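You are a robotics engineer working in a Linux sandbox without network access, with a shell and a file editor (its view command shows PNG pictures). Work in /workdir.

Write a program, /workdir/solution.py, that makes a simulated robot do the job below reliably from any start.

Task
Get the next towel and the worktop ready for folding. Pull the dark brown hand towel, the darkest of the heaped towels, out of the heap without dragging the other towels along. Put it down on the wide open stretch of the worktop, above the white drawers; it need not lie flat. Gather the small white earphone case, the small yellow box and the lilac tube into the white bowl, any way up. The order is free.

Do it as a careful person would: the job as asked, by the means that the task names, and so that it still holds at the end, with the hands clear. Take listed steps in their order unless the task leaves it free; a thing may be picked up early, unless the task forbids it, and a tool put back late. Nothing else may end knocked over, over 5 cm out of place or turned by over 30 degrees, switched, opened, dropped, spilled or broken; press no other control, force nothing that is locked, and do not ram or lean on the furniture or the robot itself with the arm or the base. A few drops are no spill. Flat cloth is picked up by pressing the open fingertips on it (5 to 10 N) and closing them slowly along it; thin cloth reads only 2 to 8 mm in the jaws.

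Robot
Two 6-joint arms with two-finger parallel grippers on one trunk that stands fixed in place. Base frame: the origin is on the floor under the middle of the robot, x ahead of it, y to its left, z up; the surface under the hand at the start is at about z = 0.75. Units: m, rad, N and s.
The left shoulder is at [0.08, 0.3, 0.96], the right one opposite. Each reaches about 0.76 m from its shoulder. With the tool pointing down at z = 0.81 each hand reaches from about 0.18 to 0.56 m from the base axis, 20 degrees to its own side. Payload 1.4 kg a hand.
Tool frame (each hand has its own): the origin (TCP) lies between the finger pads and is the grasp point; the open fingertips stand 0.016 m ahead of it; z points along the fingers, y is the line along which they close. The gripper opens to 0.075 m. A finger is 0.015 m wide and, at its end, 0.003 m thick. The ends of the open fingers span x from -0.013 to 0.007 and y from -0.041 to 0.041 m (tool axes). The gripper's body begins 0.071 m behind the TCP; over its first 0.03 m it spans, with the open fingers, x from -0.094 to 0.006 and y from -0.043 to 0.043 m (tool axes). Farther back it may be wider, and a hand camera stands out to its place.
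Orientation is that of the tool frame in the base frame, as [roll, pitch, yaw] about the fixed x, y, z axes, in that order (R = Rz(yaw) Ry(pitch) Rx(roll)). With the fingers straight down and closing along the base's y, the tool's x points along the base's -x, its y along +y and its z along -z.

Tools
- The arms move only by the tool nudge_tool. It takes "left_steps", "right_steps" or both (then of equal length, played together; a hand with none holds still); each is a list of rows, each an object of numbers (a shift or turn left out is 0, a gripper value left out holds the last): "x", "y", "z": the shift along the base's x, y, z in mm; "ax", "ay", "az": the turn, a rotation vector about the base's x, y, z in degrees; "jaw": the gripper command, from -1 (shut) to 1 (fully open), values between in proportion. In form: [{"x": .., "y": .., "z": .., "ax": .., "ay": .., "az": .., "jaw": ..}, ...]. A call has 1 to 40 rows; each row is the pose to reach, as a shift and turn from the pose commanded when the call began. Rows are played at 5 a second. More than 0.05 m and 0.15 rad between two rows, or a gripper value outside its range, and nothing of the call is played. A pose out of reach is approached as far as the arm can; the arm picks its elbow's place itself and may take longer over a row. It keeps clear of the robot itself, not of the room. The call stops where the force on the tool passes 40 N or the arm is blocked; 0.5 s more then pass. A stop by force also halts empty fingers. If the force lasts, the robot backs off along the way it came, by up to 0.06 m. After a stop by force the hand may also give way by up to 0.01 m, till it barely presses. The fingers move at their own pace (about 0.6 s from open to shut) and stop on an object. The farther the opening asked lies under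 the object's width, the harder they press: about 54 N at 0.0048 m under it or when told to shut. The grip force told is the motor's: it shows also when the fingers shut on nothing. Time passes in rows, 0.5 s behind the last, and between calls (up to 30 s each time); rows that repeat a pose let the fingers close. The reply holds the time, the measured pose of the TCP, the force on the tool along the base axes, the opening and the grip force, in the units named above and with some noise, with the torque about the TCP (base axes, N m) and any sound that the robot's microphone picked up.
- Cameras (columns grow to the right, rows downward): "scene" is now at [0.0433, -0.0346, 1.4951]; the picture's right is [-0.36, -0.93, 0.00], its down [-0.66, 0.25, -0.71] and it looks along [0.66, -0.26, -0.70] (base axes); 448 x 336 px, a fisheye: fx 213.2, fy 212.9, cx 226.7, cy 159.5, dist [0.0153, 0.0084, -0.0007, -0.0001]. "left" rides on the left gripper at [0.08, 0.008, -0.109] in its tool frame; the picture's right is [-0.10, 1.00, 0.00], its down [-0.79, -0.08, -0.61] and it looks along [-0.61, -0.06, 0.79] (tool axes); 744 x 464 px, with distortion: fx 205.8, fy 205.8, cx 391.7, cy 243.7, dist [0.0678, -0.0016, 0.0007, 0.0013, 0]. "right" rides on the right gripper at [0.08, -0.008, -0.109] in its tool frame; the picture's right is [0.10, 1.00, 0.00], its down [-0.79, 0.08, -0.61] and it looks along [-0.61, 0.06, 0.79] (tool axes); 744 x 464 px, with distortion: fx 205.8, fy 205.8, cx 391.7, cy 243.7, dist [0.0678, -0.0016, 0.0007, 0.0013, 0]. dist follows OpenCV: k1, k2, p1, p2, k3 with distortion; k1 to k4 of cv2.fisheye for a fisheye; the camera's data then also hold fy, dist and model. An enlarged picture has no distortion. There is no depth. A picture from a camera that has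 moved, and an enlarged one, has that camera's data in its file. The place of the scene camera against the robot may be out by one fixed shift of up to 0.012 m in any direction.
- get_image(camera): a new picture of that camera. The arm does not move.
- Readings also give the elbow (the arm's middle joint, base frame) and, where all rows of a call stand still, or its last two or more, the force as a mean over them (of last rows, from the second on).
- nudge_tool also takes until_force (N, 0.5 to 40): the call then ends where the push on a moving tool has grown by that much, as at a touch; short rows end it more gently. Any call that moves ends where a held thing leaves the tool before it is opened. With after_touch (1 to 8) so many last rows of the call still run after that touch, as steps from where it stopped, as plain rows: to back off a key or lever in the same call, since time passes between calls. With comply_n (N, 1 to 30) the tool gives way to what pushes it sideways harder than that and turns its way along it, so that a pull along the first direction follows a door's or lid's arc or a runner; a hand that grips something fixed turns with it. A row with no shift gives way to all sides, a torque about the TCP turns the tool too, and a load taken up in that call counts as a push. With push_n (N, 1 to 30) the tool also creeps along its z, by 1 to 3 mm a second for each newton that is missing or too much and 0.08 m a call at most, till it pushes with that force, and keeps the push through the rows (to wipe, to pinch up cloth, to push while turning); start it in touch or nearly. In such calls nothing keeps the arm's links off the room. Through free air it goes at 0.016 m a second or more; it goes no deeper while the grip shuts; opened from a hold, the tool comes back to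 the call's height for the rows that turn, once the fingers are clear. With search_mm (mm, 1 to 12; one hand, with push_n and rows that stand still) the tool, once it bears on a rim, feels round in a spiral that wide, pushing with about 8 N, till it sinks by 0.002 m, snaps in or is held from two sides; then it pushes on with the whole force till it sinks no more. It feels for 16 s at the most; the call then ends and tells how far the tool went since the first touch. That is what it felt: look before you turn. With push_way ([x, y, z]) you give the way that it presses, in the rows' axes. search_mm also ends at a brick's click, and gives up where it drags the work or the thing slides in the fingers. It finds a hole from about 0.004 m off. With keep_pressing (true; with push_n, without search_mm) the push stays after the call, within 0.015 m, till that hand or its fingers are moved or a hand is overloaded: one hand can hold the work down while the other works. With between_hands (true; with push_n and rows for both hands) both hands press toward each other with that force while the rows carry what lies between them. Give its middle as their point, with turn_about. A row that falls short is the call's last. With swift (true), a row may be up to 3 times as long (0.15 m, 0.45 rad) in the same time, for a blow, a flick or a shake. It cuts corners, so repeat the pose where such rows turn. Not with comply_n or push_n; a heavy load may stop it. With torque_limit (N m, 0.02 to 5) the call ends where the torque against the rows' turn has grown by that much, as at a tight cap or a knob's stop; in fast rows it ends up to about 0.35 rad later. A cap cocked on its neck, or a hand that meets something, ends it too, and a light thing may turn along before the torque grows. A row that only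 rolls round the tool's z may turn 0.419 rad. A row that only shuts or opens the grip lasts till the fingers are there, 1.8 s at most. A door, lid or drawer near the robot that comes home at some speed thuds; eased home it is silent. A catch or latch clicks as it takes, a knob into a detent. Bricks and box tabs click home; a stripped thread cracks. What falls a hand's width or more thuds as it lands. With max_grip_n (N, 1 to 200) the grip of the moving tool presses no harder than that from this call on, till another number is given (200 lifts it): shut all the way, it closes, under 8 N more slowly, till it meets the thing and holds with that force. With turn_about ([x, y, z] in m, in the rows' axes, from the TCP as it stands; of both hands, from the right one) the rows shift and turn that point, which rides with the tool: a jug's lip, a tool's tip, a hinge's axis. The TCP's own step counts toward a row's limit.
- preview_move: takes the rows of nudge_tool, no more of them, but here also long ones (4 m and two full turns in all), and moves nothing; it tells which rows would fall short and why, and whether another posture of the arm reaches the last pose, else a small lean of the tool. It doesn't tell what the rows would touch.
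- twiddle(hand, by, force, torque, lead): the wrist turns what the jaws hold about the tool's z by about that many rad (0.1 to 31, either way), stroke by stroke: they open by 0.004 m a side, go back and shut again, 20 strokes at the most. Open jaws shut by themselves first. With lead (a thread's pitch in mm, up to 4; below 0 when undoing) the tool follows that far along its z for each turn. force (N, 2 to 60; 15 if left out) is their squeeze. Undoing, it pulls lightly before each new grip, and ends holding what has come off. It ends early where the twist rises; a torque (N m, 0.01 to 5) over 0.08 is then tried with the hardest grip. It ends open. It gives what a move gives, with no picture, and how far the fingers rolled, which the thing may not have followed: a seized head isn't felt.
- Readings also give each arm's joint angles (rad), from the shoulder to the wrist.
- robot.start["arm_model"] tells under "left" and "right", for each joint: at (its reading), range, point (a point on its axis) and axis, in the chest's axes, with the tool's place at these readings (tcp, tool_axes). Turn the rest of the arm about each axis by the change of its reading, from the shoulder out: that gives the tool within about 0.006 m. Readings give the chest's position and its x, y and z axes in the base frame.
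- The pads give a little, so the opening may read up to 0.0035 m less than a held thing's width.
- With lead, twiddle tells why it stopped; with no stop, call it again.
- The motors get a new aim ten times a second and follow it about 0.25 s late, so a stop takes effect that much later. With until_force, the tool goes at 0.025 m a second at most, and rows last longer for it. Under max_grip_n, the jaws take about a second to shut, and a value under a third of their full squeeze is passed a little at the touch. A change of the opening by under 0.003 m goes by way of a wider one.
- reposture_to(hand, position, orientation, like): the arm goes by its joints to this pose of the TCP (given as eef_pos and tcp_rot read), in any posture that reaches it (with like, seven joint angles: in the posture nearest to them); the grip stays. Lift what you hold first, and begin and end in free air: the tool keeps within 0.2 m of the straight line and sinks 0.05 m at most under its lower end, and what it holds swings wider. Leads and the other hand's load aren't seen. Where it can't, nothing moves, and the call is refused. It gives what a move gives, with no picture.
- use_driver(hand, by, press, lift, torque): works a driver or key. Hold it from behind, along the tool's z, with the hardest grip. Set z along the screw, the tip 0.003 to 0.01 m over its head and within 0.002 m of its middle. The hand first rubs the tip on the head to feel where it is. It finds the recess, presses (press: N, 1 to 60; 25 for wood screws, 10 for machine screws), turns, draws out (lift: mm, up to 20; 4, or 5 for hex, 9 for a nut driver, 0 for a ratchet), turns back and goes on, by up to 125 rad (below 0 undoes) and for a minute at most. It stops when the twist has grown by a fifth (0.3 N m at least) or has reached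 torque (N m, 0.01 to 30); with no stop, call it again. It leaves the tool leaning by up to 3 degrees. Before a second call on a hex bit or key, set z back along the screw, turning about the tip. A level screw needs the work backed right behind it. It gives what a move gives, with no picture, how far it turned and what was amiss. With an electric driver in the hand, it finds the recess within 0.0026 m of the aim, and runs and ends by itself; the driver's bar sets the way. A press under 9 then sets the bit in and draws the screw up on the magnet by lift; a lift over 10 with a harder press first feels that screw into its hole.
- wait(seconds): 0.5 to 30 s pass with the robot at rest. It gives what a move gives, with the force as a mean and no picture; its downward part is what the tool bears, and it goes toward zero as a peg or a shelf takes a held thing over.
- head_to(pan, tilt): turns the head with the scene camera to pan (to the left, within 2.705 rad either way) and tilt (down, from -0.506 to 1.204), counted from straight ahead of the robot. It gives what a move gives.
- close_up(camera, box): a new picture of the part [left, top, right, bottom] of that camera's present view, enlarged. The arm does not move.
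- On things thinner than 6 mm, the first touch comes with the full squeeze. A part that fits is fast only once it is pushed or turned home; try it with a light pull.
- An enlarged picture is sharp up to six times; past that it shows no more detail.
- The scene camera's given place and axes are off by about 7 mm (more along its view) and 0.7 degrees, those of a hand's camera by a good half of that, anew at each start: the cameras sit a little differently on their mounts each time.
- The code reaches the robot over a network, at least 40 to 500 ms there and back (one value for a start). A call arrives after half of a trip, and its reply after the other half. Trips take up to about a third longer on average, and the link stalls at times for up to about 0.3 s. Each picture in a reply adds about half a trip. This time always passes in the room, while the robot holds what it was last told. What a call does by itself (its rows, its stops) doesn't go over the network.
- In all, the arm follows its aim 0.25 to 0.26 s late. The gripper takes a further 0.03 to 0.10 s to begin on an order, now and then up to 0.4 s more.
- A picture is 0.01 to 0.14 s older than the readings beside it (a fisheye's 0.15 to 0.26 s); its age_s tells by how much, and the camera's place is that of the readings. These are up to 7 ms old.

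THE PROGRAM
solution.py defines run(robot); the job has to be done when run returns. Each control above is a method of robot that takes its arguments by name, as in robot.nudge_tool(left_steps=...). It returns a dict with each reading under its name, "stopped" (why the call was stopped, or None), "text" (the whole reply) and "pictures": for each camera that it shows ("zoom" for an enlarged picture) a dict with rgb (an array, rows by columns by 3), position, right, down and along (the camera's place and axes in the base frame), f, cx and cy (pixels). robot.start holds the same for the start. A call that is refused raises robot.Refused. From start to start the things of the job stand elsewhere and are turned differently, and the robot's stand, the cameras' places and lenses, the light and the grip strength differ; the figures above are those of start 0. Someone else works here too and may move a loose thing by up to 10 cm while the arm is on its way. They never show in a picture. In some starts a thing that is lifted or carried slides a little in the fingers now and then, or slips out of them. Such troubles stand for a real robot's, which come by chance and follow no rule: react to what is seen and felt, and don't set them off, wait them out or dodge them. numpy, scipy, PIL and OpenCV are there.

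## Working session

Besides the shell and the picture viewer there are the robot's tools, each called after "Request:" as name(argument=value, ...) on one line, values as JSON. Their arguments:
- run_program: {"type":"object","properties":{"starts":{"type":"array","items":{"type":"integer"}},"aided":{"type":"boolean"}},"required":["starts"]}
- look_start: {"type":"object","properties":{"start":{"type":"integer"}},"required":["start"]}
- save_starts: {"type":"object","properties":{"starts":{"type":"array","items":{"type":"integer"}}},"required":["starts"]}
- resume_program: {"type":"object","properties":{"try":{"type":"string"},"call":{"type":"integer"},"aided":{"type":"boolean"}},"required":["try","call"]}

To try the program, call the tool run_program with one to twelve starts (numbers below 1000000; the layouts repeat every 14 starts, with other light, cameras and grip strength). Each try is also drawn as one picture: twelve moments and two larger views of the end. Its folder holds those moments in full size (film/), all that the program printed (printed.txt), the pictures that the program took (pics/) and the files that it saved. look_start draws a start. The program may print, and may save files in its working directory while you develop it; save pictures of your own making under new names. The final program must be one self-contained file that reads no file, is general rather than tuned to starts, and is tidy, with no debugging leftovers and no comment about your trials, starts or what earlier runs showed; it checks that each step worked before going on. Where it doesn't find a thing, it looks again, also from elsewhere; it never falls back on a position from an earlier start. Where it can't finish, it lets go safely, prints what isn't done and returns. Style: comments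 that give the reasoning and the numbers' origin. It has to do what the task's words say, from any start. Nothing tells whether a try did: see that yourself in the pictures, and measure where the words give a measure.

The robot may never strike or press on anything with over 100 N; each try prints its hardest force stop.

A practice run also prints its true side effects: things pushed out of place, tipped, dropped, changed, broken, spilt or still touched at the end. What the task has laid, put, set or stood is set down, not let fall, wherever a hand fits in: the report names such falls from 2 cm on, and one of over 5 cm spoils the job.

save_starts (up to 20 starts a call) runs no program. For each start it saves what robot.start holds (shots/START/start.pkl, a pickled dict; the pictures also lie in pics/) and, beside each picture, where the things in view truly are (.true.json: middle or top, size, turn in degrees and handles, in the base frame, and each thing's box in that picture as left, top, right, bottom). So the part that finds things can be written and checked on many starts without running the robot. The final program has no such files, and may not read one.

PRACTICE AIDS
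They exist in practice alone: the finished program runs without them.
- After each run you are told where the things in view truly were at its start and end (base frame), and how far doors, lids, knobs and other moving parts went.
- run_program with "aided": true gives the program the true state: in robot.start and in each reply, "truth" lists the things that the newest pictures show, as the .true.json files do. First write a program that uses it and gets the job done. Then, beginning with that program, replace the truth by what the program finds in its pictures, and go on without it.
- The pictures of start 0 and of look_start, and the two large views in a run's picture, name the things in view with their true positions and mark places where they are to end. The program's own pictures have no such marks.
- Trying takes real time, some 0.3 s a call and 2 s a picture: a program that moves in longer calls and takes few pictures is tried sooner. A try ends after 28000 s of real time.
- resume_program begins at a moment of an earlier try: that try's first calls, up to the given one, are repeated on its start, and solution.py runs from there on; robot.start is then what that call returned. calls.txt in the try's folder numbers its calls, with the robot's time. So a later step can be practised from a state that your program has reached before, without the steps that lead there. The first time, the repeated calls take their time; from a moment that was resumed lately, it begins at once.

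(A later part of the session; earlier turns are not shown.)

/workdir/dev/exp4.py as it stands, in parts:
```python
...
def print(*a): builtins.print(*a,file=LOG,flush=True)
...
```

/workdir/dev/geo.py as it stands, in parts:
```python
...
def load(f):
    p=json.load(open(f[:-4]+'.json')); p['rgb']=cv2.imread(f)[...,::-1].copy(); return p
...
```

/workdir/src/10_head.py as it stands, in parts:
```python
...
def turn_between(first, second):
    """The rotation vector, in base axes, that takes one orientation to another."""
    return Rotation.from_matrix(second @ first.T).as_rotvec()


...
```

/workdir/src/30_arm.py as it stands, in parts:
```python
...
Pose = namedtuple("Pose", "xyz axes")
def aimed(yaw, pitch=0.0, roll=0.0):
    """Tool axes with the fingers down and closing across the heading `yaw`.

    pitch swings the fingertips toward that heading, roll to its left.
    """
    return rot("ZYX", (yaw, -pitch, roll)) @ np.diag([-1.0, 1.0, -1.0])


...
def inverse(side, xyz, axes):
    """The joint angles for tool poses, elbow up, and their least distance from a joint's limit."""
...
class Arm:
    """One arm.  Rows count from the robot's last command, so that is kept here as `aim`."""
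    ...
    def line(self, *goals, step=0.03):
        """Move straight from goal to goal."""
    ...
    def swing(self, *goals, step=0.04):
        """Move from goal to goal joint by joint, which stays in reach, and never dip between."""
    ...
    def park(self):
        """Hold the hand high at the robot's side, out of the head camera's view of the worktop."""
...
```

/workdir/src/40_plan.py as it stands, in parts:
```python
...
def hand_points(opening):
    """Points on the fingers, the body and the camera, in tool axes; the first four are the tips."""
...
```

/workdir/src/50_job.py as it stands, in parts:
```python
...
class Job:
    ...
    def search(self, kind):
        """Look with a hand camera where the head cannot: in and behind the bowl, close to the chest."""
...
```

```bash
cd /workdir && head -c 2500 runs/008_start10/prev.txt; echo; tail -n 47 runs/008_start10/prev.txt | cut -c1-330
```

```text
['stopped', 'text', 'right hand would fall short', 'pictures']
{'stopped': None, 'text': "right hand would fall short: row 16, 17, 18, 19, 20, 21, 22, 23, 24 (row 16: the arm would meet the robot's body; short by 0.01 m and 0.0 rad; no clear posture reaches the last pose from here)", 'right hand would fall short': "row 16, 17, 18, 19, 20, 21, 22, 23, 24 (row 16: the arm would meet the robot's body; short by 0.01 m and 0.0 rad; no clear posture reaches the last pose from here)"}
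-0.22 0.77 0 0 ik ok to row None | right hand would fall short: row 16, 17, 18, 19, 20, 21, 22, 23, 24 (row 16: the arm would meet the robot's body; short by 0.01 m and 0.0 rad; no clear posture reaches the last pose from here)
-0.22 0.77 0 -0.4 ik ok to row None | right hand would fall short: row 19, 20, 21, 22, 23, 24 (row 19: the arm would meet the robot's body; short by 0.011 m and 0.0 rad; no clear posture reaches the last pose from here)
-0.22 0.77 0 0.35 ik ok to row 21 | right hand would fall short: row 5, 6, 7, 8, 9, 10, 11, 12, 13, 14, 15, 16, 17, 18, 19, 20, 21, 22, 23, 24 (row 5: the arm would meet the robot's body; short by 0.013 m and 0.0 rad; no clear posture reaches the last pose from here)
-0.22 0.77 1.2 0 ik ok to row None | right hand would fall short: row 12, 13, 14, 15, 16, 17, 18, 19, 20, 21, 22, 23, 24 (row 12: the arm would meet the robot's body; short by 0.005 m and 0.0 rad; no clear posture reaches the last pose from here)
-0.22 0.83 0 0 ik ok to row None | right hand would fall short: row 17, 18, 19, 20, 21, 22, 23, 24 (row 17: the arm would meet the robot's body; short by 0.005 m and 0.0 rad; no clear posture reaches the last pose from here)
-0.22 0.83 0 -0.4 ik ok to row None | right hand would fall short: row 17, 18, 19, 20, 21, 22, 23, 24 (row 17: the arm would meet the robot's body; short by 0.007 m and 0.0 rad; no clear posture reaches the last pose from here)
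-0.22 0.83 0 0.35 ik ok to row None | right hand would fall short: row 15, 16, 17, 18, 19, 20, 21, 22, 23, 24 (row 15: the arm would meet the robot's body; short by 0.01 m and 0.0 rad; no clear posture reaches the last pose from here)
-0.22 0.83 1.2 0 ik ok to row None | right hand would fall short: row 13, 14, 15, 16, 17, 18, 19, 20, 21, 22, 23, 24 (row 13: the arm would meet the robot's body; short by 0.004 m and 0.0 rad; no clear posture reaches the last pose from here)
-0.22 0.89 0 0 ik ok to row None | right hand would fall short: row 22, 23, 24 (row 22: the arm would meet the robot's body
-0.22 0.77 0 -0.4 ik ok to row None | right hand would fall short: row 19, 20, 21, 22, 23, 24 (row 19: the arm would meet the robot's body; short by 0.011 m and 0.0 rad; no clear posture reaches the last pose from here)
-0.22 0.77 0 0.35 ik ok to row 21 | right hand would fall short: row 5, 6, 7, 8, 9, 10, 11, 12, 13, 14, 15, 16, 17, 18, 19, 20, 21, 22, 23, 24 (row 5: the arm would meet the robot's body; short by 0.013 m and 0.0 rad; no clear posture reaches the last pose from here)
-0.22 0.77 1.2 0 ik ok to row None | right hand would fall short: row 12, 13, 14, 15, 16, 17, 18, 19, 20, 21, 22, 23, 24 (row 12: the arm would meet the robot's body; short by 0.005 m and 0.0 rad; no clear posture reaches the last pose from here)
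-0.22 0.83 0 0 ik ok to row None | right hand would fall short: row 17, 18, 19, 20, 21, 22, 23, 24 (row 17: the arm would meet the robot's body; short by 0.005 m and 0.0 rad; no clear posture reaches the last pose from here)
-0.22 0.83 0 -0.4 ik ok to row None | right hand would fall short: row 17, 18, 19, 20, 21, 22, 23, 24 (row 17: the arm would meet the robot's body; short by 0.007 m and 0.0 rad; no clear posture reaches the last pose from here)
-0.22 0.83 0 0.35 ik ok to row None | right hand would fall short: row 15, 16, 17, 18, 19, 20, 21, 22, 23, 24 (row 15: the arm would meet the robot's body; short by 0.01 m and 0.0 rad; no clear posture reaches the last pose from here)
-0.22 0.83 1.2 0 ik ok to row None | right hand would fall short: row 13, 14, 15, 16, 17, 18, 19, 20, 21, 22, 23, 24 (row 13: the arm would meet the robot's body; short by 0.004 m and 0.0 rad; no clear posture reaches the last pose from here)
-0.22 0.89 0 0 ik ok to row None | right hand would fall short: row 22, 23, 24 (row 22: the arm would meet the robot's body; short by 0.011 m and 0.0 rad; no clear posture reaches the last pose from here)
-0.22 0.89 0 -0.4 ik ok to row None | right hand would fall short: row 23, 24 (row 23: the arm would meet the robot's body; short by 0.005 m and 0.0 rad; no clear posture reaches the last pose from here)
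-0.22 0.89 0 0.35 ik ok to row None | right hand would fall short: row 14, 15, 16, 17, 18, 19, 20, 21, 22, 23, 24 (row 14: the arm would meet the robot's body; short by 0.005 m and 0.0 rad; no clear posture reaches the last pose from here)
-0.22 0.89 1.2 0 ik ok to row None | right hand would fall short: row 20, 21, 22, 23, 24 (row 20: the arm would meet the robot's body; short by 0.006 m and 0.0 rad; no clear posture reaches the last pose from here)
-0.22 0.95 0 0 ik ok to row None | right hand would fall short: row 22, 23, 24 (row 22: the arm would meet the robot's body; short by 0.006 m and 0.0 rad; no clear posture reaches the last pose from here)
-0.22 0.95 0 -0.4 ik ok to row 1 | right hand would fall short: row 1, 2, 3, 22, 23, 24 (row 1: joint 4 at its end (1 is at the shoulder); short by 0.005 m and 0.07 rad; no clear posture reaches the last pose from here)
-0.22 0.95 0 0.35 ik ok to row None | right hand would fall short: row 22, 23, 24 (row 22: the arm would meet the robot's body; short by 0.011 m and 0.0 rad; no clear posture reaches the last pose from here)
-0.22 0.95 1.2 0 ik ok to row None | right hand would fall short: row 24 (row 24: the arm would meet the robot's body; short by 0.007 m and 0.0 rad; no clear posture reaches the last pose from here; it does with the tool turned by [-0.244, -0.105, 0.0] rad about the base axes)
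-0.1 0.77 0 0 ik ok to row None | right hand would fall short: row 18, 19, 20, 21, 22, 23, 24 (row 18: the arm would meet the robot's body; short by 0.012 m and 0.0 rad; no clear posture reaches the last pose from here)
-0.1 0.77 0 -0.4 ik ok to row None | right hand would fall short: row 19, 20, 21, 22, 23, 24 (row 19: the arm would meet the robot's body; short by 0.011 m and 0.0 rad; no clear posture reaches the last pose from here)
-0.1 0.77 0 0.35 ik ok to row None | right hand would fall short: row 5, 6, 7, 8, 9, 10, 11, 12, 13, 14, 15, 16, 17, 18, 19, 20, 21, 22, 23, 24 (row 5: the arm would meet the robot's body; short by 0.013 m and 0.0 rad; no clear posture reaches the last pose from here)
-0.1 0.77 1.2 0 ik ok to row None | right hand would fall short: row 12, 13, 14, 15, 16, 17, 18, 19, 20, 21, 22, 23, 24 (row 12: the arm would meet the robot's body; short by 0.005 m and 0.0 rad; no clear posture reaches the last pose from here)
-0.1 0.83 0 0 ik ok to row None | right hand would fall short: row 18, 19, 20, 21, 22, 23, 24 (row 18: the arm would meet the robot's body; short by 0.012 m and 0.0 rad; no clear posture reaches the last pose from here)
-0.1 0.83 0 -0.4 ik ok to row None | right hand would fall short: row 17, 18, 19, 20, 21, 22, 23, 24 (row 17: the arm would meet the robot's body; short by 0.007 m and 0.0 rad; no clear posture reaches the last pose from here)
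-0.1 0.83 0 0.35 ik ok to row None | right hand would fall short: row 17, 18, 19, 20, 21, 22, 23, 24 (row 17: the arm would meet the robot's body; short by 0.011 m and 0.0 rad; no clear posture reaches the last pose from here)
-0.1 0.83 1.2 0 ik ok to row None | right hand would fall short: row 13, 14, 15, 16, 17, 18, 19, 20, 21, 22, 23, 24 (row 13: the arm would meet the robot's body; short by 0.004 m and 0.0 rad; no clear posture reaches the last pose from here)
-0.1 0.89 0 0 ik ok to row None | every row is in reach
-0.1 0.89 0 -0.4 ik ok to row None | every row is in reach
-0.1 0.89 0 0.35 ik ok to row None | every row is in reach
-0.1 0.89 1.2 0 ik ok to row None | every row is in reach
-0.1 0.95 0 0 ik ok to row None | every row is in reach
-0.1 0.95 0 -0.4 ik ok to row 1 | right hand would fall short: row 1, 2, 3, 4, 5, 6 (row 1: joint 4 at its end (1 is at the shoulder); short by 0.022 m and 0.105 rad; another posture of the arm reaches the last pose)
-0.1 0.95 0 0.35 ik ok to row None | every row is in reach
-0.1 0.95 1.2 0 ik ok to row None | every row is in reach
0.0 0.77 0 0 ik ok to row None | right hand would fall short: row 18, 19, 20, 21, 22, 23, 24 (row 18: the arm would meet the robot's body; short by 0.011 m and 0.0 rad; no clear posture reaches the last pose from here)
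0.0 0.77 0 -0.4 ik ok to row None | right hand would fall short: row 19, 20, 21, 22, 23, 24 (row 19: the arm would meet the robot's body; short by 0.011 m and 0.0 rad; no clear posture reaches the last pose from here)
0.0 0.77 0 0.35 ik ok to row None | right hand would fall short: row 5, 6, 7, 8, 9, 10, 11, 12, 13, 14, 15, 16, 17, 18, 19, 20, 21, 22, 23, 24 (row 5: the arm would meet the robot's body; short by 0.013 m and 0.0 rad; no clear posture reaches the last pose from here)
0.0 0.77 1.2 0 ik ok to row None | right hand would fall short: row 12, 13, 14, 15, 16, 17, 18, 19, 20, 21, 22, 23, 24 (row 12: the arm would meet the robot's body; short by 0.005 m and 0.0 rad; no clear posture reaches the last pose from here)
0.0 0.83 0 0 ik ok to row None | right hand would fall short: row 18, 19, 20, 21, 22, 23, 24 (row 18: the arm would meet the robot's body; short by 0.011 m and 0.0 rad; no clear posture reaches the last pose from here)
0.0 0.83 0 -0.4 ik ok to row None | right hand would fall short: row 17, 18, 19, 20, 21, 22, 23, 24 (row 17: the arm would meet the robot's body; short by 0.008 m and 0.0 rad; no clear posture reaches the last pose from here)
0.0 0.83 0 0.35 ik ok to row None | right hand would fall short: row 17, 18, 19, 20, 21, 22, 23, 24 (row 17: the arm would meet the robot's body; short by 0.012 m and 0.0 rad; no clear posture reaches the last pose from here)
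0.0 0.83 1.2 0 ik ok to row None | right hand would fall short: row 13, 14, 15, 16, 17, 18, 19, 20, 21, 22, 23, 24 (row 13: the arm would meet the robot's body; short by 0.004 m and 0.0 rad; no clear posture reaches the last pose from here)
0.0 0.89 0 0 ik ok to row None | every row is in reach
0.0 0.89 0 -0.4 ik ok to row 1 | right hand would fall short: row 1, 2, 3 (row 1: joint 4 at its end (1 is at the shoulder); short by 0.025 m and 0.07 rad; another posture of the arm reaches the last pose)
0.0 0.89 0 0.35 ik ok to row None | right hand would fall short: row 23, 24 (row 23: the arm would meet the robot's body; short by 0.012 m and 0.0 rad; no clear posture reaches the last pose from here; it does with the tool turned by [0.0, 0.262, 0.0] rad about the base axes)
0.0 0.89 1.2 0 ik ok to row None | every row is in reach
0.0 0.95 0 0 ik ok to row None | every row is in reach
0.0 0.95 0 -0.4 ik ok to row 1 | right hand would fall short: row 1, 2, 3, 4, 5, 6, 7, 8, 9, 10 (row 1: joint 4 at its end (1 is at the shoulder); short by 0.062 m and 0.157 rad; another posture of the arm reaches the last pose)
0.0 0.95 0 0.35 ik ok to row None | right hand would fall short: row 23, 24 (row 23: the arm would meet the robot's body; short by 0.012 m and 0.0 rad; no clear posture reaches the last pose from here; it does with the tool turned by [0.0, 0.262, 0.0] rad about the base axes)
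0.0 0.95 1.2 0 ik ok to row None | every row is in reach
```

```bash
cd /workdir && cat > dev/exp5.py <<'E'

def run(robot):
    import json,re
    res=[]; rng=np.random.default_rng(1)
    arms={s:Arm(robot,s) for s in ('right','left')}
    for side,sg in (('right',-1),('left',1)):
        arm=arms[side]; arms['left' if sg<0 else 'right'].park()
        def rows(poses):
            return [dict(zip(("x","y","z","ax","ay","az"),np.r_[1000*(p.xyz-arm.aim.xyz),np.degrees(turn_between(arm.aim.axes,p.axes))].tolist())) for p in poses]
        arm.swing(Pose(np.array([.36,sg*.2,.92]),aimed(-sg*0.2,0.1)))
        n=0
        while n<(450 if sg<0 else 200):
            y=sg*rng.uniform(-.28,.42); z=rng.choice([.767,.767,.822,.887,.95]); yaw=rng.uniform(-2.6,2.6); pitch=rng.uniform(-.8,.55); roll=rng.uniform(-.4,.4)*(rng.random()<.5)
            P=[Pose(np.array([x,y,z]),aimed(yaw,pitch,roll)) for x in np.arange(.34,.11,-.007)]
            ok=[inverse(side,*p)[1]>0.02 for p in P]
            if not ok[0] or sum(ok)<15: continue
            k=ok.index(False) if False in ok else len(ok)
            if k<15: continue
            n+=1
            try: r=robot.preview_move(**{side+'_steps':rows(P[:k])})
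            except robot.Refused as e: continue
            res.append(dict(side=side,y=y,z=float(z),yaw=yaw,pitch=pitch,roll=roll,n=k,text=r['text']))
        json.dump(res,open('prev.json','w'))
E
cat src/10_head.py src/20_see.py src/30_arm.py dev/exp5.py > solution.py; grep -v plan_grasp runs/007_start8/log.txt | grep -n -A22 "pic tube \[ 0.39" | cut -c1-200 | head -40
```

```text
23:[  18.1 r   27] find_thing pic tube [ 0.391 -0.188] 0.040 ([0.48  0.034], 0.750, 0.914) -> ([ 0.398 -0.173], 2.147, 0.918)
24-[  20.6 r   30] #9 right 5 rows at [ 0.301 -0.158  0.826] w 0.065 g 0.0 F [1.6, 1.2, 1.2]  
25-[  20.6 r   31] #10 get_image {'camera': 'right'}
26-[  20.6 r   31] find_thing pic case [ 0.299 -0.159] 0.040 -> ([ 0.296 -0.159], 1.152, 0.997)
27-[  23.1 r   33] #11 right 5 rows at [ 0.298 -0.158  0.77 ] w 0.065 g 0.1 F [0.7, -0.2, 2.7]  
28-[  23.1 r   35] #12 get_image {'camera': 'right'}
29-[  23.1 r   35] find_thing pic case [ 0.296 -0.159] 0.040 -> ([ 0.294 -0.162], 1.152, 0.746)
30-[  23.1 r   35] straddle  right case -> ((right, P([ 0.296 -0.159  0.767] lean 10 hd 66), 1.152, 0.065, 0.230), -0.005)
31-[  27.3 r   39] #13 right 3 rows at [ 0.298 -0.159  0.768] w 0.0307 g 16.5 F [0.9, 0.7, 0.9]  
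32-[  27.3 r   39]       TRUTH white earphone case [0.297, -0.171, 0.763] yaw 64.0 tilt 0
33-[  29.3 r   42] #14 right 6 rows at [ 0.294 -0.162  0.87 ] w 0.0307 g 16.4 F [-2.3, -1.4, -3.8]  
34-[  29.3 r   42]       TRUTH white earphone case [0.292, -0.174, 0.865] yaw 64.0 tilt 1
35-[  29.3 r   42] plan_release right case arr ([0.48  0.034], 0.750, 0.914) [] None -> (P([0.451 0.036 0.89 ] lean 16 hd 39), P([0.47  0.052 0.777] lean 16 hd 39), (case, [-0.012  0.016], 0.673, 0.03
36-[  31.9 r   47] #15 right 9 rows at [0.452 0.035 0.893] w 0.0307 g 16.7 F [-10.1, -9.2, -2.9]  
37-[  31.9 r   47]       TRUTH white earphone case [0.449, 0.024, 0.885] yaw 37.0 tilt 6
38-[  31.9 r   49] #16 get_image {'camera': 'right'}
39-[  31.9 r   50] find_bowl pic [0.48  0.034] 0.120 -> ([0.468 0.042], 0.759, 0.761)
40-[  31.9 r   50] plan_release right case arr ([0.468 0.042], 0.755, 0.761) [] arr -> (P([0.439 0.044 0.895] lean 16 hd 40), P([0.458 0.06  0.781] lean 16 hd 40), (case, [-0.013  0.015], 0.698, 0.036
41-[  34.8 r   54] #17 right 6 rows at [0.457 0.058 0.804] w 0.0307 g 16.6 F [-6.9, -6.8, -0.1]  
42-[  34.8 r   54]       TRUTH white earphone case [0.453, 0.046, 0.794] yaw 38.0 tilt 9
43-[  36.1 r   57] #18 right 3 rows at [0.461 0.062 0.793] w 0.0307 g 16.5 F [0.7, 1.0, 3.2]  
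44-[  36.1 r   57]       TRUTH white earphone case [0.459, 0.05, 0.784] yaw 38.0 tilt 10
45-[  37.3 r   58] #19 right 1 rows at [0.461 0.062 0.791] w 0.0406 g 0.1 F [-2.9, -2.7, 1.7]  
--
54:[  51.3 r   78] find_thing pic tube [ 0.398 -0.173] 0.040 ([0.48  0.034], 0.750, 0.914) -> None
55-[  53.7 r   81] #26 left 5 rows at [ 0.373 -0.071  0.828] w 0.0621 g 0.1 F [0.2, 0.6, 2.7]  
56-[  53.7 r   83] #27 get_image {'camera': 'left'}
57-[  53.7 r   83] find_thing pic box [ 0.371 -0.07 ] 0.040 -> ([ 0.372 -0.07 ], 2.251, 0.968)
58-[  56.0 r   85] #28 left 5 rows at [ 0.373 -0.071  0.769] w 0.0621 g 0.1 F [-3.5, 4.0, 1.9]  
59-[  56.0 r   87] #29 get_image {'camera': 'left'}
60-[  56.0 r   87] find_thing pic box [ 0.372 -0.07 ] 0.040 -> ([ 0.374 -0.071], 2.251, 0.966)
61-[  56.0 r   87] straddle  left box -> ((left, P([ 0.372 -0.07   0.767] lean 10 hd -51), 5.393, 0.062, 0.124), 0.001)
62-[  60.2 r   92] #30 left 3 rows at [ 0.371 -0.073  0.769] w 0.0273 g 17.4 F [1.8, -1.1, 1.9]  
63-[  60.2 r   92]       TRUTH yellow plaster box [0.369, -0.067, 0.763] yaw -140.0 tilt 1
64-[  62.2 r   96] #31 left 6 rows at [ 0.368 -0.068  0.859] w 0.0273 g 17.0 F [-4.4, 6.0, -2.7]  
65-[  62.2 r   96]       TRUTH yellow plaster box [0.366, -0.062, 0.853] yaw -140.0 tilt 2
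66-[  62.2 r   97] plan_release left box arr ([0.48  0.034], 0.750, 0.914) [(case, [0.467 0.05 ], 0.698, 0.036)] None -> (P([0.453 0.01  0.89 ] lean 12 hd -2), P([0.478 0.009 0.78 ] lean 12 hd -2), (b
67-[  64.7 r  101] #32 left 8 rows at [0.448 0.01  0.877] w 0.0273 g 17.3 F [-6.8, 4.3, -2.9]  
68-[  64.7 r  101]       TRUTH yellow plaster box [0.443, 0.01, 0.872] yaw -92.0 tilt 2
69-[  64.7 r  103] #33 get_image {'camera': 'left'}
```

Request:
run_program(starts=[10], aided=true)

```text
start 10: the program ran to its end; ended at 72 s after 654 calls; force stops 0; side effects: none; picture: runs/009_start10/film.png
truly, at the start (base frame, m): dark brown hand towel middle [0.309, -0.806, 0.763], its own corners [[0.274, -0.958, 0.753], [0.143, -0.686, 0.754], [0.143, -0.756, 0.754], [0.241, -0.961, 0.759]], 27% lying open; folding top top [0.573, -0.346, 0.75], turned -135.0 degrees; white earphone case middle [0.267, -0.209, 0.763], turned -157.0 degrees; white bowl middle [0.547, -0.043, 0.781], turned 47.0 degrees; yellow plaster box middle [0.391, -0.151, 0.763], turned 38.0 degrees; lilac hand cream tube middle [0.457, -0.22, 0.758], turned 23.0 degrees; top white drawer unit drawer middle [0.353, -0.31, 0.639], slid to 0.0 (shut 0.0, open 0.475)
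truly, at the end (base frame, m): dark brown hand towel middle [0.309, -0.806, 0.763], its own corners [[0.274, -0.958, 0.753], [0.143, -0.686, 0.754], [0.143, -0.756, 0.754], [0.241, -0.961, 0.759]], 27% lying open; folding top top [0.573, -0.346, 0.75], turned -135.0 degrees; white earphone case middle [0.267, -0.209, 0.763], turned -157.0 degrees; white bowl middle [0.547, -0.043, 0.781], turned 47.0 degrees; yellow plaster box middle [0.391, -0.151, 0.763], turned 38.0 degrees; lilac hand cream tube middle [0.457, -0.22, 0.758], turned 23.0 degrees; slate grey hand towel middle [0.172, -0.77, 0.816], its own corners [[0.312, -0.848, 0.837], [0.051, -0.611, 0.735], [-0.019, -0.74, 0.819], [0.194, -0.993, 0.753]], 26% lying open; black brush case middle [-0.178, -0.685, 0.788], turned -135.0 degrees; dark mauve bath towel middle [0.141, -0.84, 0.792], its own corners [[0.357, -0.88, 0.778], [-0.071, -0.828, 0.753], [-0.056, -0.733, 0.808], [0.364, -0.775, 0.849]], 11% lying open; clear box lid middle [-0.237, -0.736, 0.833], turned to -0.0 degrees (shut 0.0, open 100.0); grey make-up box middle [-0.223, -0.73, 0.786], turned -135.0 degrees; mauve grey bath towel middle [0.117, -0.922, 0.827], its own corners [[0.372, -0.911, 0.808], [-0.093, -0.777, 0.81], [-0.115, -0.859, 0.808], [0.361, -0.877, 0.881]], 13% lying open; clear storage box middle [-0.235, -0.738, 0.79], turned -135.0 degrees; face towel carton middle [-0.276, -0.787, 0.789], turned -135.0 degrees
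truly, parts that move: top white drawer unit drawer slides from 0 (shut) to 475 (open) mm: 0 at the start, 0 to 0 on the way, 0 at the end; second white drawer unit drawer slides from 0 (shut) to 475 (open) mm: -0 at the start, -0 to -0 on the way, -0 at the end; clear box lid turns from 0 (shut) to 100 (open) degrees: -0 at the start, -0 to -0 on the way, -0 at the end
```

```bash
cd /workdir && cp runs/009_start10/prev.json dev/prev.json && cat > dev/t_body.py <<'E'
import json,re,numpy as np,collections
exec(''.join(open(f'/workdir/src/{f}.py').read() for f in('10_head','20_see','30_arm','40_plan')))
R=json.load(open('/workdir/dev/prev.json'))
why=collections.Counter(); D=[]
xs=np.arange(.34,.11,-.007)
for r in R:
    m=re.search(r'\(row (\d+): ([^;]*);',r['text'])
    w=m.group(2) if m else 'ok'; why[w]+=1
    if w=='ok': D.append((r,r['n'],False))
    elif 'body' in w and int(m.group(1))>1: D.append((r,int(m.group(1))-1,True))
if __name__=='__main__':
    print(why,len(D))
    import cv2
    im=np.full((900,1500,3),255,np.uint8)
    pts=hand_points(.075)
    # draw the hand's points at the last free pose: anything drawn is free space
    for r,n,hit in D:
        p=np.array([xs[n-1],r['y'],r['z']])+pts@aimed(r['yaw'],r['pitch'],r['roll']).T
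        for x,y,z in p:
            c=(255,0,0) if z<.85 else (0,160,0) if z<.89 else (0,0,255) if z<1.0 else (0,0,0)
            cv2.circle(im,(int(750-y*1400),int(400-x*1400+20)),1,c,-1)
            if abs(y)<.2: cv2.circle(im,(int(100+x*1400),int(880-(z-.74)*1200)),1,c,-1)
            if abs(abs(y)-.3)<.04: cv2.circle(im,(int(800+x*1400),int(880-(z-.74)*1200)),1,c,-1)
    for x in (0,.1,.2):
        cv2.line(im,(0,int(420-x*1400)),(1500,int(420-x*1400)),(200,200,200))
        for o in(100,800): cv2.line(im,(int(o+x*1400),450),(int(o+x*1400),900),(200,200,200))
    for y in (-.3,0,.3): cv2.line(im,(int(750-y*1400),0),(int(750-y*1400),440),(200,200,200))
    for z in (.8,.9,1.0): cv2.line(im,(0,int(880-(z-.74)*1200)),(1500,int(880-(z-.74)*1200)),(200,200,200))
    cv2.imwrite('/workdir/view/a.png',im)
E
python3 dev/t_body.py
```

```text
Counter({"the arm would meet the robot's body": 548, 'ok': 102}) 650
```

View /workdir/view/a.png

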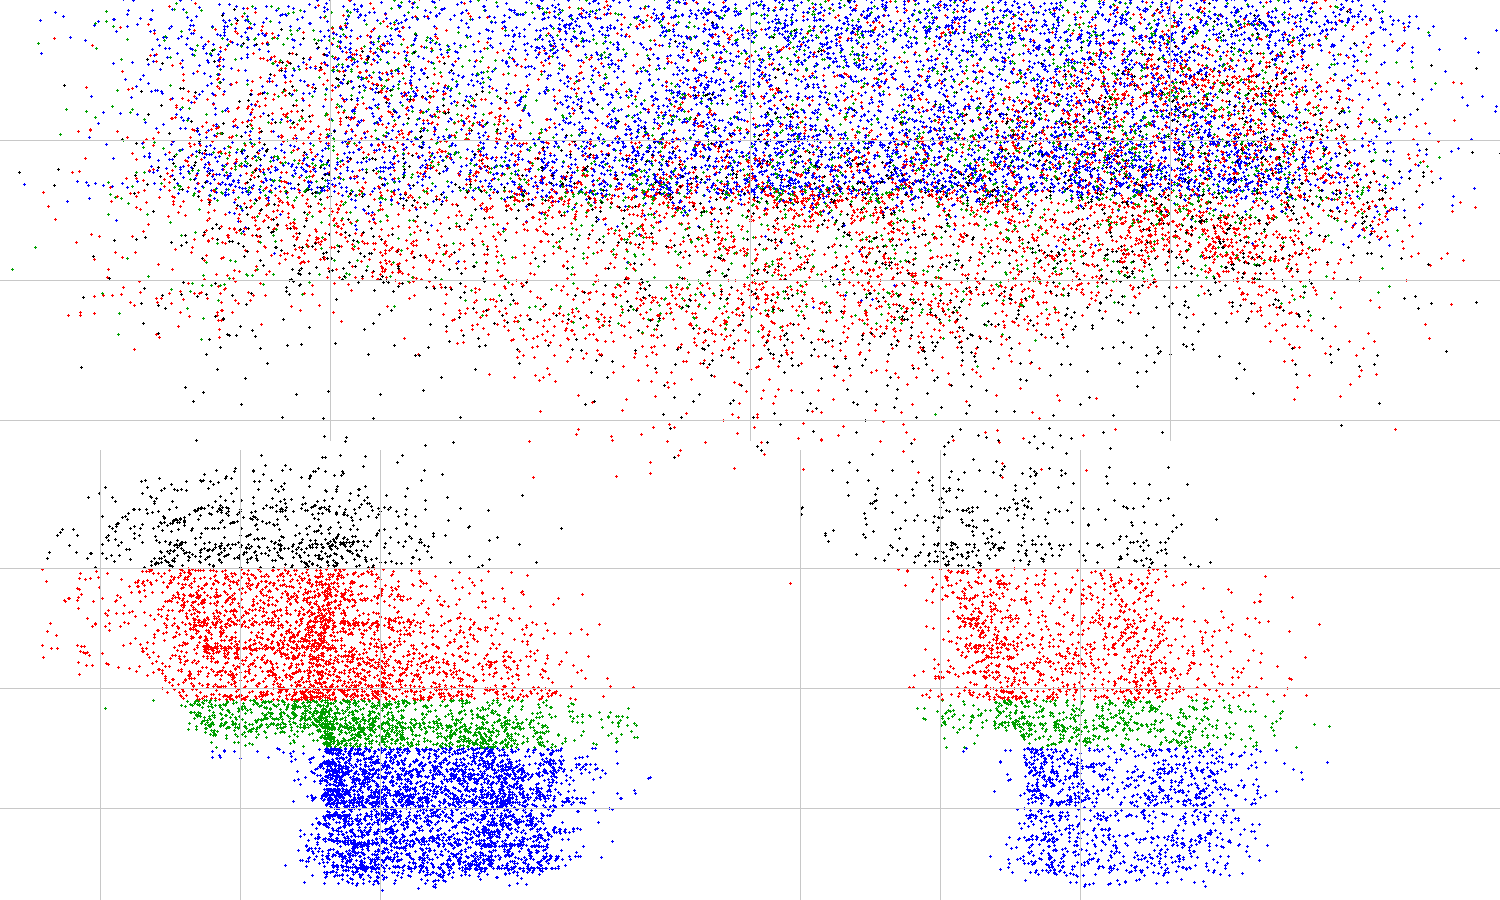

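```bash
cd /workdir && cat > dev/t_body2.py <<'E'
from t_body import *
from scipy.optimize import differential_evolution as de
A=np.array([aimed(r['yaw'],r['pitch'],r['roll']) for r,_,_ in D]); Y=np.array([[0,r['y'],r['z']] for r,_,_ in D])
true=np.array([xs[n-1] for _,n,_ in D]); hit=np.array([h for _,_,h in D]); last=np.array([xs[r['n']-1] for r,_,_ in D])
def stop(p):
    X0,Z0,Y0,rad,Z1,w,zr,xr1,xr2,cx,cz,cw,cx2,cz2=p
    half=[(.007,.041,.016),(-.013,.041,.016),(xr1,w,zr),(xr2,w,zr),(cx,cw,cz),(cx2,cw,cz2),(-.094,.043,-.08)]
    P=np.array([(x,s*y,z) for x,y,z in half for s in(1,-1)]+[(.007,0,.016),(cx,0,cz)])
    Q=Y[:,None]+P@A.transpose(0,2,1)
    a=np.where((Q[...,2]<Z0)&(np.abs(Q[...,1])<Y0),X0-Q[...,0],0)
    dy=np.abs(Q[...,1])-.3
    b=np.where((np.abs(dy)<rad)&(Q[...,2]<Z1),.06+np.sqrt(np.maximum(rad**2-dy**2,0))-Q[...,0],0)
    return np.maximum(np.maximum(a,b).max(1),last)
def cost(p):
    e=stop(p)-true+.0035*hit
    return np.mean(np.where(e<0,-e*6,e))
if __name__=='__main__':
    r=de(cost,[(.13,.19),(.83,.89),(.3,.5),(.03,.11),(.9,1.1),(.04,.1),(-.14,-.06),(-.0,.03),(-.1,-.0),(.07,.13),(-.12,-.06),(.01,.05),(.07,.14),(-.15,-.1)],seed=0,maxiter=150,popsize=12)
    print(np.round(r.x,3),r.fun); e=stop(r.x)-true; print(np.percentile(e,[0,1,3,10,50,90,99,100]).round(3))
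    for i in np.argsort(e)[:8]: print(D[i][0]['side'],{k:round(D[i][0][k],2) for k in('y','z','yaw','pitch','roll')},true[i].round(3),e[i].round(3))
E
cd dev && time python3 t_body2.py
```

```text
[ 0.174  0.866  0.482  0.075  1.047  0.055 -0.06   0.    -0.085  0.071
 -0.111  0.012  0.09  -0.119] 0.015773676152399344
[-0.059 -0.022 -0.012 -0.004  0.002  0.022  0.092  0.098]
right {'y': 0.07, 'z': 0.82, 'yaw': 2.3, 'pitch': -0.15, 'roll': 0.0} 0.27 -0.059
right {'y': 0.1, 'z': 0.82, 'yaw': 2.41, 'pitch': -0.07, 'roll': 0.0} 0.249 -0.039
right {'y': 0.09, 'z': 0.77, 'yaw': 2.1, 'pitch': -0.77, 'roll': -0.39} 0.326 -0.037
left {'y': 0.08, 'z': 0.82, 'yaw': -2.2, 'pitch': -0.08, 'roll': -0.0} 0.249 -0.035
left {'y': -0.04, 'z': 0.82, 'yaw': -1.83, 'pitch': 0.04, 'roll': 0.18} 0.242 -0.028
left {'y': -0.02, 'z': 0.82, 'yaw': -2.6, 'pitch': 0.36, 'roll': 0.3} 0.235 -0.025
right {'y': -0.3, 'z': 0.82, 'yaw': -0.91, 'pitch': 0.53, 'roll': -0.0} 0.228 -0.023
right {'y': -0.25, 'z': 0.82, 'yaw': -1.86, 'pitch': 0.0, 'roll': 0.26} 0.263 -0.021
real	0m6.513s
user	0m6.572s
sys	0m0.075s
```

```bash
cd /workdir/dev && cat > t_body3.py <<'E'
from t_body2 import *
def stop(p):
    X0,Z0,rad,Z1=p
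    P=hand_points(.075)
    Q=Y[:,None]+P@A.transpose(0,2,1)
    a=np.where((Q[...,2]<Z0),X0-Q[...,0],0)
    dy=np.abs(Q[...,1])-.3
    b=np.where((np.abs(dy)<rad)&(Q[...,2]<Z1),.06+np.sqrt(np.maximum(rad**2-dy**2,0))-Q[...,0],0)
    return np.maximum(np.maximum(a,b).max(1),last)
def cost(p):
    e=stop(p)-true+.0035*hit
    return np.mean(np.where(e<0,-e*10,e))
r=de(cost,[(.13,.19),(.83,.9),(.03,.11),(.9,1.1)],seed=0,maxiter=150,popsize=12)
for p in (r.x,(.175,.87,.07,1.05),(.175,.88,.075,1.05)):
    print(np.round(p,3),cost(p)); e=stop(p)-true; print(np.percentile(e,[0,1,3,10,50,90,99,100]).round(3))
    for i in np.argsort(e)[:8]: print(D[i][0]['side'],{k:round(D[i][0][k],2) for k in('y','z','yaw','pitch','roll')},true[i].round(3),e[i].round(3))
E
python3 t_body3.py
```

```text
[0.164 0.866 0.067 1.02 ] 0.02265209414215691
[-0.038 -0.023 -0.011 -0.003  0.004  0.044  0.087  0.126]
right {'y': 0.09, 'z': 0.77, 'yaw': 2.1, 'pitch': -0.77, 'roll': -0.39} 0.326 -0.038
left {'y': 0.0, 'z': 0.77, 'yaw': -2.49, 'pitch': 0.39, 'roll': -0.11} 0.249 -0.029
right {'y': 0.1, 'z': 0.77, 'yaw': 2.53, 'pitch': 0.42, 'roll': 0.03} 0.249 -0.027
right {'y': -0.1, 'z': 0.77, 'yaw': 2.38, 'pitch': 0.49, 'roll': 0.0} 0.249 -0.026
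right {'y': -0.28, 'z': 0.82, 'yaw': 2.41, 'pitch': -0.34, 'roll': 0.35} 0.27 -0.025
right {'y': -0.12, 'z': 0.77, 'yaw': 2.22, 'pitch': 0.36, 'roll': 0.0} 0.256 -0.024
right {'y': -0.32, 'z': 0.95, 'yaw': -0.57, 'pitch': 0.04, 'roll': -0.0} 0.151 -0.023
right {'y': -0.2, 'z': 0.82, 'yaw': 2.02, 'pitch': -0.18, 'roll': -0.11} 0.27 -0.022
[0.175 0.87  0.07  1.05 ] 0.032177591480061274
[-0.027 -0.009  0.     0.     0.017  0.072  0.107  0.133]
right {'y': 0.09, 'z': 0.77, 'yaw': 2.1, 'pitch': -0.77, 'roll': -0.39} 0.326 -0.027
left {'y': 0.0, 'z': 0.77, 'yaw': -2.49, 'pitch': 0.39, 'roll': -0.11} 0.249 -0.018
right {'y': 0.1, 'z': 0.77, 'yaw': 2.53, 'pitch': 0.42, 'roll': 0.03} 0.249 -0.016
right {'y': -0.1, 'z': 0.77, 'yaw': 2.38, 'pitch': 0.49, 'roll': 0.0} 0.249 -0.015
right {'y': -0.28, 'z': 0.82, 'yaw': 2.41, 'pitch': -0.34, 'roll': 0.35} 0.27 -0.014
left {'y': 0.06, 'z': 0.77, 'yaw': -2.28, 'pitch': 0.51, 'roll': 0.05} 0.249 -0.011
right {'y': 0.07, 'z': 0.82, 'yaw': 2.3, 'pitch': -0.15, 'roll': 0.0} 0.27 -0.01
left {'y': 0.35, 'z': 0.95, 'yaw': -1.68, 'pitch': -0.24, 'roll': 0.29} 0.214 -0.008
[0.175 0.88  0.075 1.05 ] 0.03637289705941685
[-0.027  0.     0.     0.008  0.022  0.082  0.111  0.141]
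right {'y': 0.09, 'z': 0.77, 'yaw': 2.1, 'pitch': -0.77, 'roll': -0.39} 0.326 -0.027
left {'y': 0.35, 'z': 0.95, 'yaw': -1.68, 'pitch': -0.24, 'roll': 0.29} 0.214 -0.002
right {'y': -0.32, 'z': 0.89, 'yaw': -2.43, 'pitch': -0.67, 'roll': -0.32} 0.214 -0.001
right {'y': -0.04, 'z': 0.95, 'yaw': 2.04, 'pitch': -0.23, 'roll': -0.19} 0.116 0.0
left {'y': 0.02, 'z': 0.95, 'yaw': -0.5, 'pitch': 0.54, 'roll': 0.03} 0.116 0.0
right {'y': -0.12, 'z': 0.95, 'yaw': 1.5, 'pitch': -0.12, 'roll': -0.22} 0.116 0.0
right {'y': -0.01, 'z': 0.95, 'yaw': -0.89, 'pitch': 0.02, 'roll': 0.18} 0.165 0.0
left {'y': 0.16, 'z': 0.95, 'yaw': -2.09, 'pitch': 0.1, 'roll': 0.09} 0.116 0.0
```

```bash
cd /workdir && cat > dev/moves.py <<'E'
"""List changes of place on the table that happened without a grip (mover, knocks)."""
import re,sys,glob,numpy as np
for f in sorted(glob.glob(f'runs/{sys.argv[1]}_start*/log.txt'),key=lambda s:int(re.search(r'start(\d+)',s).group(1))):
    last={}; hand=None; w=1; ev=[]
    for l in open(f):
        m=re.search(r'#(\d+) (\w+) \d+ rows at \[(.*?)\] w (\S+) g (\S+)',l)
        if m: hand=np.array(m.group(3).split(),float); g=float(m.group(5)); n=m.group(1)
        m=re.search(r'\[\s*(\S+) r.*TRUTH (.*?) \[(.*?)\]',l)
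        if m:
            p=np.array(m.group(3).split(','),float); k=m.group(2)
            if k in last and np.linalg.norm((p-last[k])[:2])>.012 and abs(p[2]-last[k][2])<.003 and (p[2]<.766 or 'bowl' in k or 'towel' in k):
                ev.append(f"  t{m.group(1)} #{n} {k} {last[k]}->{p} hand {hand}")
            last[k]=p
    if ev: print(f); print('\n'.join(ev))
E
python3 dev/moves.py 007; grep -v plan_ runs/007_start12/log.txt | sed -n '18,50p' | cut -c1-210
```

```text
runs/007_start3/log.txt
  t62.9 #30 white earphone case [ 0.361 -0.054  0.764]->[ 0.349 -0.072  0.763] hand [ 0.35  -0.056  0.862]
runs/007_start9/log.txt
  t73.7 #44 lilac hand cream tube [ 0.306 -0.156  0.758]->[ 0.318 -0.157  0.758] hand [ 0.312 -0.19   0.773]
runs/007_start10/log.txt
  t17.1 #8 white earphone case [ 0.267 -0.209  0.763]->[ 0.216 -0.223  0.763] hand [ 0.267 -0.207  0.824]
  t18.7 #10 white earphone case [ 0.208 -0.225  0.763]->[ 0.193 -0.23   0.763] hand [ 0.246 -0.217  0.888]
runs/007_start12/log.txt
  t27.6 #13 white earphone case [ 0.395 -0.116  0.764]->[ 0.397 -0.102  0.763] hand [ 0.391 -0.124  0.885]
[  12.7 r   20] #5 left 1 rows at [0.235 0.447 1.02 ] w 0.0651 g 0.0 F [1.8, -0.8, 0.3]  
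[  16.9 r   26] #6 left 18 rows at [ 0.392 -0.11   0.894] w 0.0651 g 0.0 F [-10.1, 11.8, -1.9]  
[  16.9 r   28] #7 get_image {'camera': 'left'}
[  16.9 r   28] find_thing pic case [ 0.39  -0.111] 0.130 ([0.518 0.15 ], 0.750, 0.885) -> ([ 0.393 -0.13 ], 0.838, 1.139)
[  16.9 r   28] find_thing pic box [ 0.335 -0.062] 0.040 ([0.518 0.15 ], 0.750, 0.885) -> ([ 0.334 -0.082], 0.995, 0.924)
[  16.9 r   28] find_thing pic tube [ 0.505 -0.115] 0.040 ([0.518 0.15 ], 0.750, 0.885) -> ([ 0.518 -0.135], 2.042, 0.790)
[  19.6 r   31] #8 left 5 rows at [ 0.394 -0.128  0.823] w 0.0651 g 0.0 F [5.8, -6.0, -0.1]  
[  19.6 r   34] #9 get_image {'camera': 'left'}
[  19.6 r   34] find_thing pic case [ 0.393 -0.13 ] 0.040 -> ([ 0.391 -0.123], 0.942, 0.898)
[  21.7 r   36] #10 left 6 rows at [ 0.392 -0.127  0.783] w 0.0651 g 0.0 F [0.4, -1.3, 1.7]  
[  21.7 r   37] #11 get_image {'camera': 'left'}
[  21.7 r   37] find_thing pic case [ 0.391 -0.123] 0.040 -> ([ 0.389 -0.12 ], 0.471, 0.679)
[  21.7 r   37] straddle  left case -> ((left, P([ 0.391 -0.123  0.77 ] lean 6 hd 54), 0.942, 0.065, 0.606), 0.003)
[  25.2 r   41] #12 left 3 rows at [ 0.392 -0.126  0.782] w 0.0306 g 18.4 F [0.0, -0.6, 2.7]  
[  25.2 r   41]       TRUTH white earphone case [0.395, -0.116, 0.764] yaw 55.0 tilt 1
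[  27.6 r   45] #13 left 6 rows at [ 0.391 -0.124  0.885] w 0.0005 g 0.0 F [-8.9, 9.1, -2.4] stopped in row 6 (left hand): the held thing left the tool; the commanded pose is now the measured one 
[  27.6 r   45]       TRUTH white earphone case [0.397, -0.102, 0.763] yaw 56.0 tilt 0
[  31.9 r   49] #14 left 18 rows at [0.237 0.449 1.02 ] w 0.0 g 0.0 F [3.7, 2.5, 2.7]  
[  33.1 r   51] #15 head_to {'pan': -0.1, 'tilt': 0.95}
[  33.1 r   52] #16 close_up {'camera': 'scene', 'box': [117, 50, 337, 270]}
[  33.1 r   56] find_bowl pic [0.35 0.  ] 0.500 -> ([0.518 0.15 ], 0.750, 0.870)
[  33.1 r   57] find_thing pic case [0.35 0.  ] 0.500 ([0.518 0.15 ], 0.750, 0.870) -> ([ 0.396 -0.105], 0.942, 1.075)
[  33.1 r   58] find_thing pic box [0.35 0.  ] 0.500 ([0.518 0.15 ], 0.750, 0.870) -> ([ 0.334 -0.062], 0.995, 0.896)
[  33.1 r   58] find_thing pic tube [0.35 0.  ] 0.500 ([0.518 0.15 ], 0.750, 0.870) -> ([ 0.505 -0.115], 1.937, 0.935)
[  37.9 r   62] #17 right 1 rows at [ 0.037 -0.596  1.02 ] w 0.0651 g 0.1 F [-0.4, -0.2, 0.3]  
[  42.6 r   66] #18 right 20 rows at [ 0.423 -0.174  0.904] w 0.0651 g 0.0 F [-2.4, -0.7, -0.4]  
[  43.6 r   67] #19 right 2 rows at [ 0.399 -0.103  0.891] w 0.0651 g 0.1 F [-3.9, -1.5, 0.8]  
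[  43.6 r   70] #20 get_image {'camera': 'right'}
[  43.6 r   70] find_thing pic case [ 0.396 -0.105] 0.130 ([0.518 0.15 ], 0.750, 0.870) -> ([ 0.399 -0.091], 0.942, 1.106)
[  43.6 r   71] find_thing pic box [ 0.334 -0.062] 0.040 ([0.518 0.15 ], 0.750, 0.870) -> ([ 0.339 -0.043], 0.995, 0.909)
[  43.6 r   71] find_thing pic tube [ 0.505 -0.115] 0.040 ([0.518 0.15 ], 0.750, 0.870) -> ([ 0.513 -0.106], 1.937, 0.953)
[  46.1 r   72] #21 right 5 rows at [ 0.4   -0.091  0.824] w 0.0651 g 0.1 F [-0.7, -1.8, 2.4]  
[  46.1 r   74] #22 get_image {'camera': 'right'}
```

```bash
cd /workdir && grep -v plan_ runs/007_start9/log.txt | sed -n '/#40 /,/#52 /p' | cut -c1-210; grep -n "find_thing pic tube" runs/007_start8/log.txt | cut -c1-200; grep "TRUTH lilac" runs/007_start8/log.txt
```

```text
[  68.1 r  121] #40 left 5 rows at [ 0.308 -0.186  0.831] w 0.0554 g 0.0 F [0.3, -0.3, 0.4]  
[  68.1 r  123] #41 get_image {'camera': 'left'}
[  68.1 r  123] find_thing pic tube [ 0.31  -0.184] 0.040 -> ([ 0.309 -0.186], 1.309, 0.931)
[  69.9 r  125] #42 left 5 rows at [ 0.311 -0.189  0.774] w 0.0554 g 0.1 F [1.6, -3.6, 4.0]  
[  69.9 r  127] #43 get_image {'camera': 'left'}
[  69.9 r  127] find_thing pic tube [ 0.309 -0.186] 0.040 -> ([ 0.308 -0.176], 1.309, 0.621)
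[  69.9 r  127] straddle  left tube -> ((left, P([ 0.309 -0.186  0.767] lean 30 hd -105), 4.451, 0.055, 0.437), -0.012)
[  73.7 r  131] #44 left 3 rows at [ 0.312 -0.19   0.773] w 0.0207 g 17.1 F [-0.8, 0.7, 2.3]  
[  73.7 r  131]       TRUTH lilac hand cream tube [0.318, -0.157, 0.758] yaw 167.0 tilt 2
[  75.4 r  136] #45 left 6 rows at [ 0.309 -0.182  0.859] w 0.0207 g 16.8 F [-0.5, 1.0, -3.1]  
[  75.4 r  136]       TRUTH lilac hand cream tube [0.313, -0.15, 0.844] yaw 167.0 tilt 4
[  78.2 r  140] #46 left 11 rows at [0.509 0.056 0.88 ] w 0.0207 g 17.2 F [-0.3, -0.1, -1.4]  
[  78.2 r  140]       TRUTH lilac hand cream tube [0.486, 0.072, 0.868] yaw -119.0 tilt 5
[  78.2 r  142] #47 get_image {'camera': 'left'}
[  78.2 r  142] find_bowl pic [0.513 0.037] 0.120 -> ([0.52  0.033], 0.752, 0.891)
[  80.6 r  146] #48 left 5 rows at [0.537 0.041 0.841] w 0.0207 g 17.5 F [-5.1, 3.1, -0.3]  
[  80.6 r  146]       TRUTH lilac hand cream tube [0.514, 0.057, 0.829] yaw -119.0 tilt 4
[  81.8 r  149] #49 left 3 rows at [0.543 0.038 0.827] w 0.0207 g 17.3 F [0.9, 0.4, 1.3]  
[  81.8 r  149]       TRUTH yellow plaster box [0.506, 0.074, 0.779] yaw -82.0 tilt 65
[  81.8 r  149]       TRUTH lilac hand cream tube [0.52, 0.054, 0.815] yaw -119.0 tilt 3
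[  82.8 r  150] #50 left 1 rows at [0.542 0.039 0.825] w 0.0304 g 0.0 F [1.0, -0.3, 1.1]  
[  82.8 r  150]       TRUTH white earphone case [0.524, 0.034, 0.772] yaw 39.0 tilt 4
[  82.8 r  150]       TRUTH lilac hand cream tube [0.516, 0.032, 0.793] yaw -96.0 tilt 4
[  84.3 r  152] #51 left 5 rows at [0.517 0.053 0.89 ] w 0.0304 g 0.0 F [4.4, -2.8, -1.4]  
[  87.9 r  156] #52 left 15 rows at [0.241 0.45  1.027] w 0.0304 g 0.0 F [5.6, 3.2, 3.2]  
17:[   7.1 r   14] find_thing pic tube [0.35 0.  ] 0.500 ([0.48  0.034], 0.750, 0.914) -> ([ 0.391 -0.188], 2.147, 0.904)
26:[  18.1 r   27] find_thing pic tube [ 0.391 -0.188] 0.040 ([0.48  0.034], 0.750, 0.914) -> ([ 0.398 -0.173], 2.147, 0.918)
62:[  51.3 r   78] find_thing pic tube [ 0.398 -0.173] 0.040 ([0.48  0.034], 0.750, 0.914) -> None
95:[  76.0 r  123] find_thing pic tube [ 0.398 -0.173] 0.130 ([0.48  0.034], 0.750, 0.914) -> ([ 0.391 -0.197], 2.094, 0.935)
103:[  82.5 r  135] find_thing pic tube [0.35 0.  ] 0.500 ([0.478 0.034], 0.750, 0.932) -> ([ 0.391 -0.188], 2.147, 0.913)
110:[  91.4 r  146] find_thing pic tube [ 0.391 -0.188] 0.130 ([0.478 0.034], 0.750, 0.932) -> ([ 0.398 -0.178], 2.199, 0.936)
114:[  93.6 r  150] find_thing pic tube [ 0.398 -0.178] 0.040 -> ([ 0.396 -0.18 ], 2.199, 0.943)
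118:[  95.8 r  154] find_thing pic tube [ 0.396 -0.18 ] 0.040 -> ([ 0.398 -0.184], 2.199, 0.946)
144:[ 121.0 r  192] find_thing pic tube [0.35 0.  ] 0.500 ([0.479 0.034], 0.750, 0.927) -> None
[   3.5 r    3]       TRUTH lilac hand cream tube [0.391, -0.184, 0.758] yaw -147.0 tilt 0
[ 100.0 r  159]       TRUTH lilac hand cream tube [0.4, -0.178, 0.758] yaw -146.0 tilt 1
[ 102.0 r  163]       TRUTH lilac hand cream tube [0.389, -0.182, 0.852] yaw -146.0 tilt 4
[ 106.0 r  168]       TRUTH lilac hand cream tube [0.433, -0.011, 0.878] yaw -39.0 tilt 4
[ 108.7 r  174]       TRUTH lilac hand cream tube [0.441, 0.014, 0.816] yaw -37.0 tilt 4
[ 110.1 r  176]       TRUTH lilac hand cream tube [0.447, 0.019, 0.799] yaw -37.0 tilt 3
[ 111.5 r  178]       TRUTH lilac hand cream tube [0.448, 0.02, 0.796] yaw -47.0 tilt 5
```

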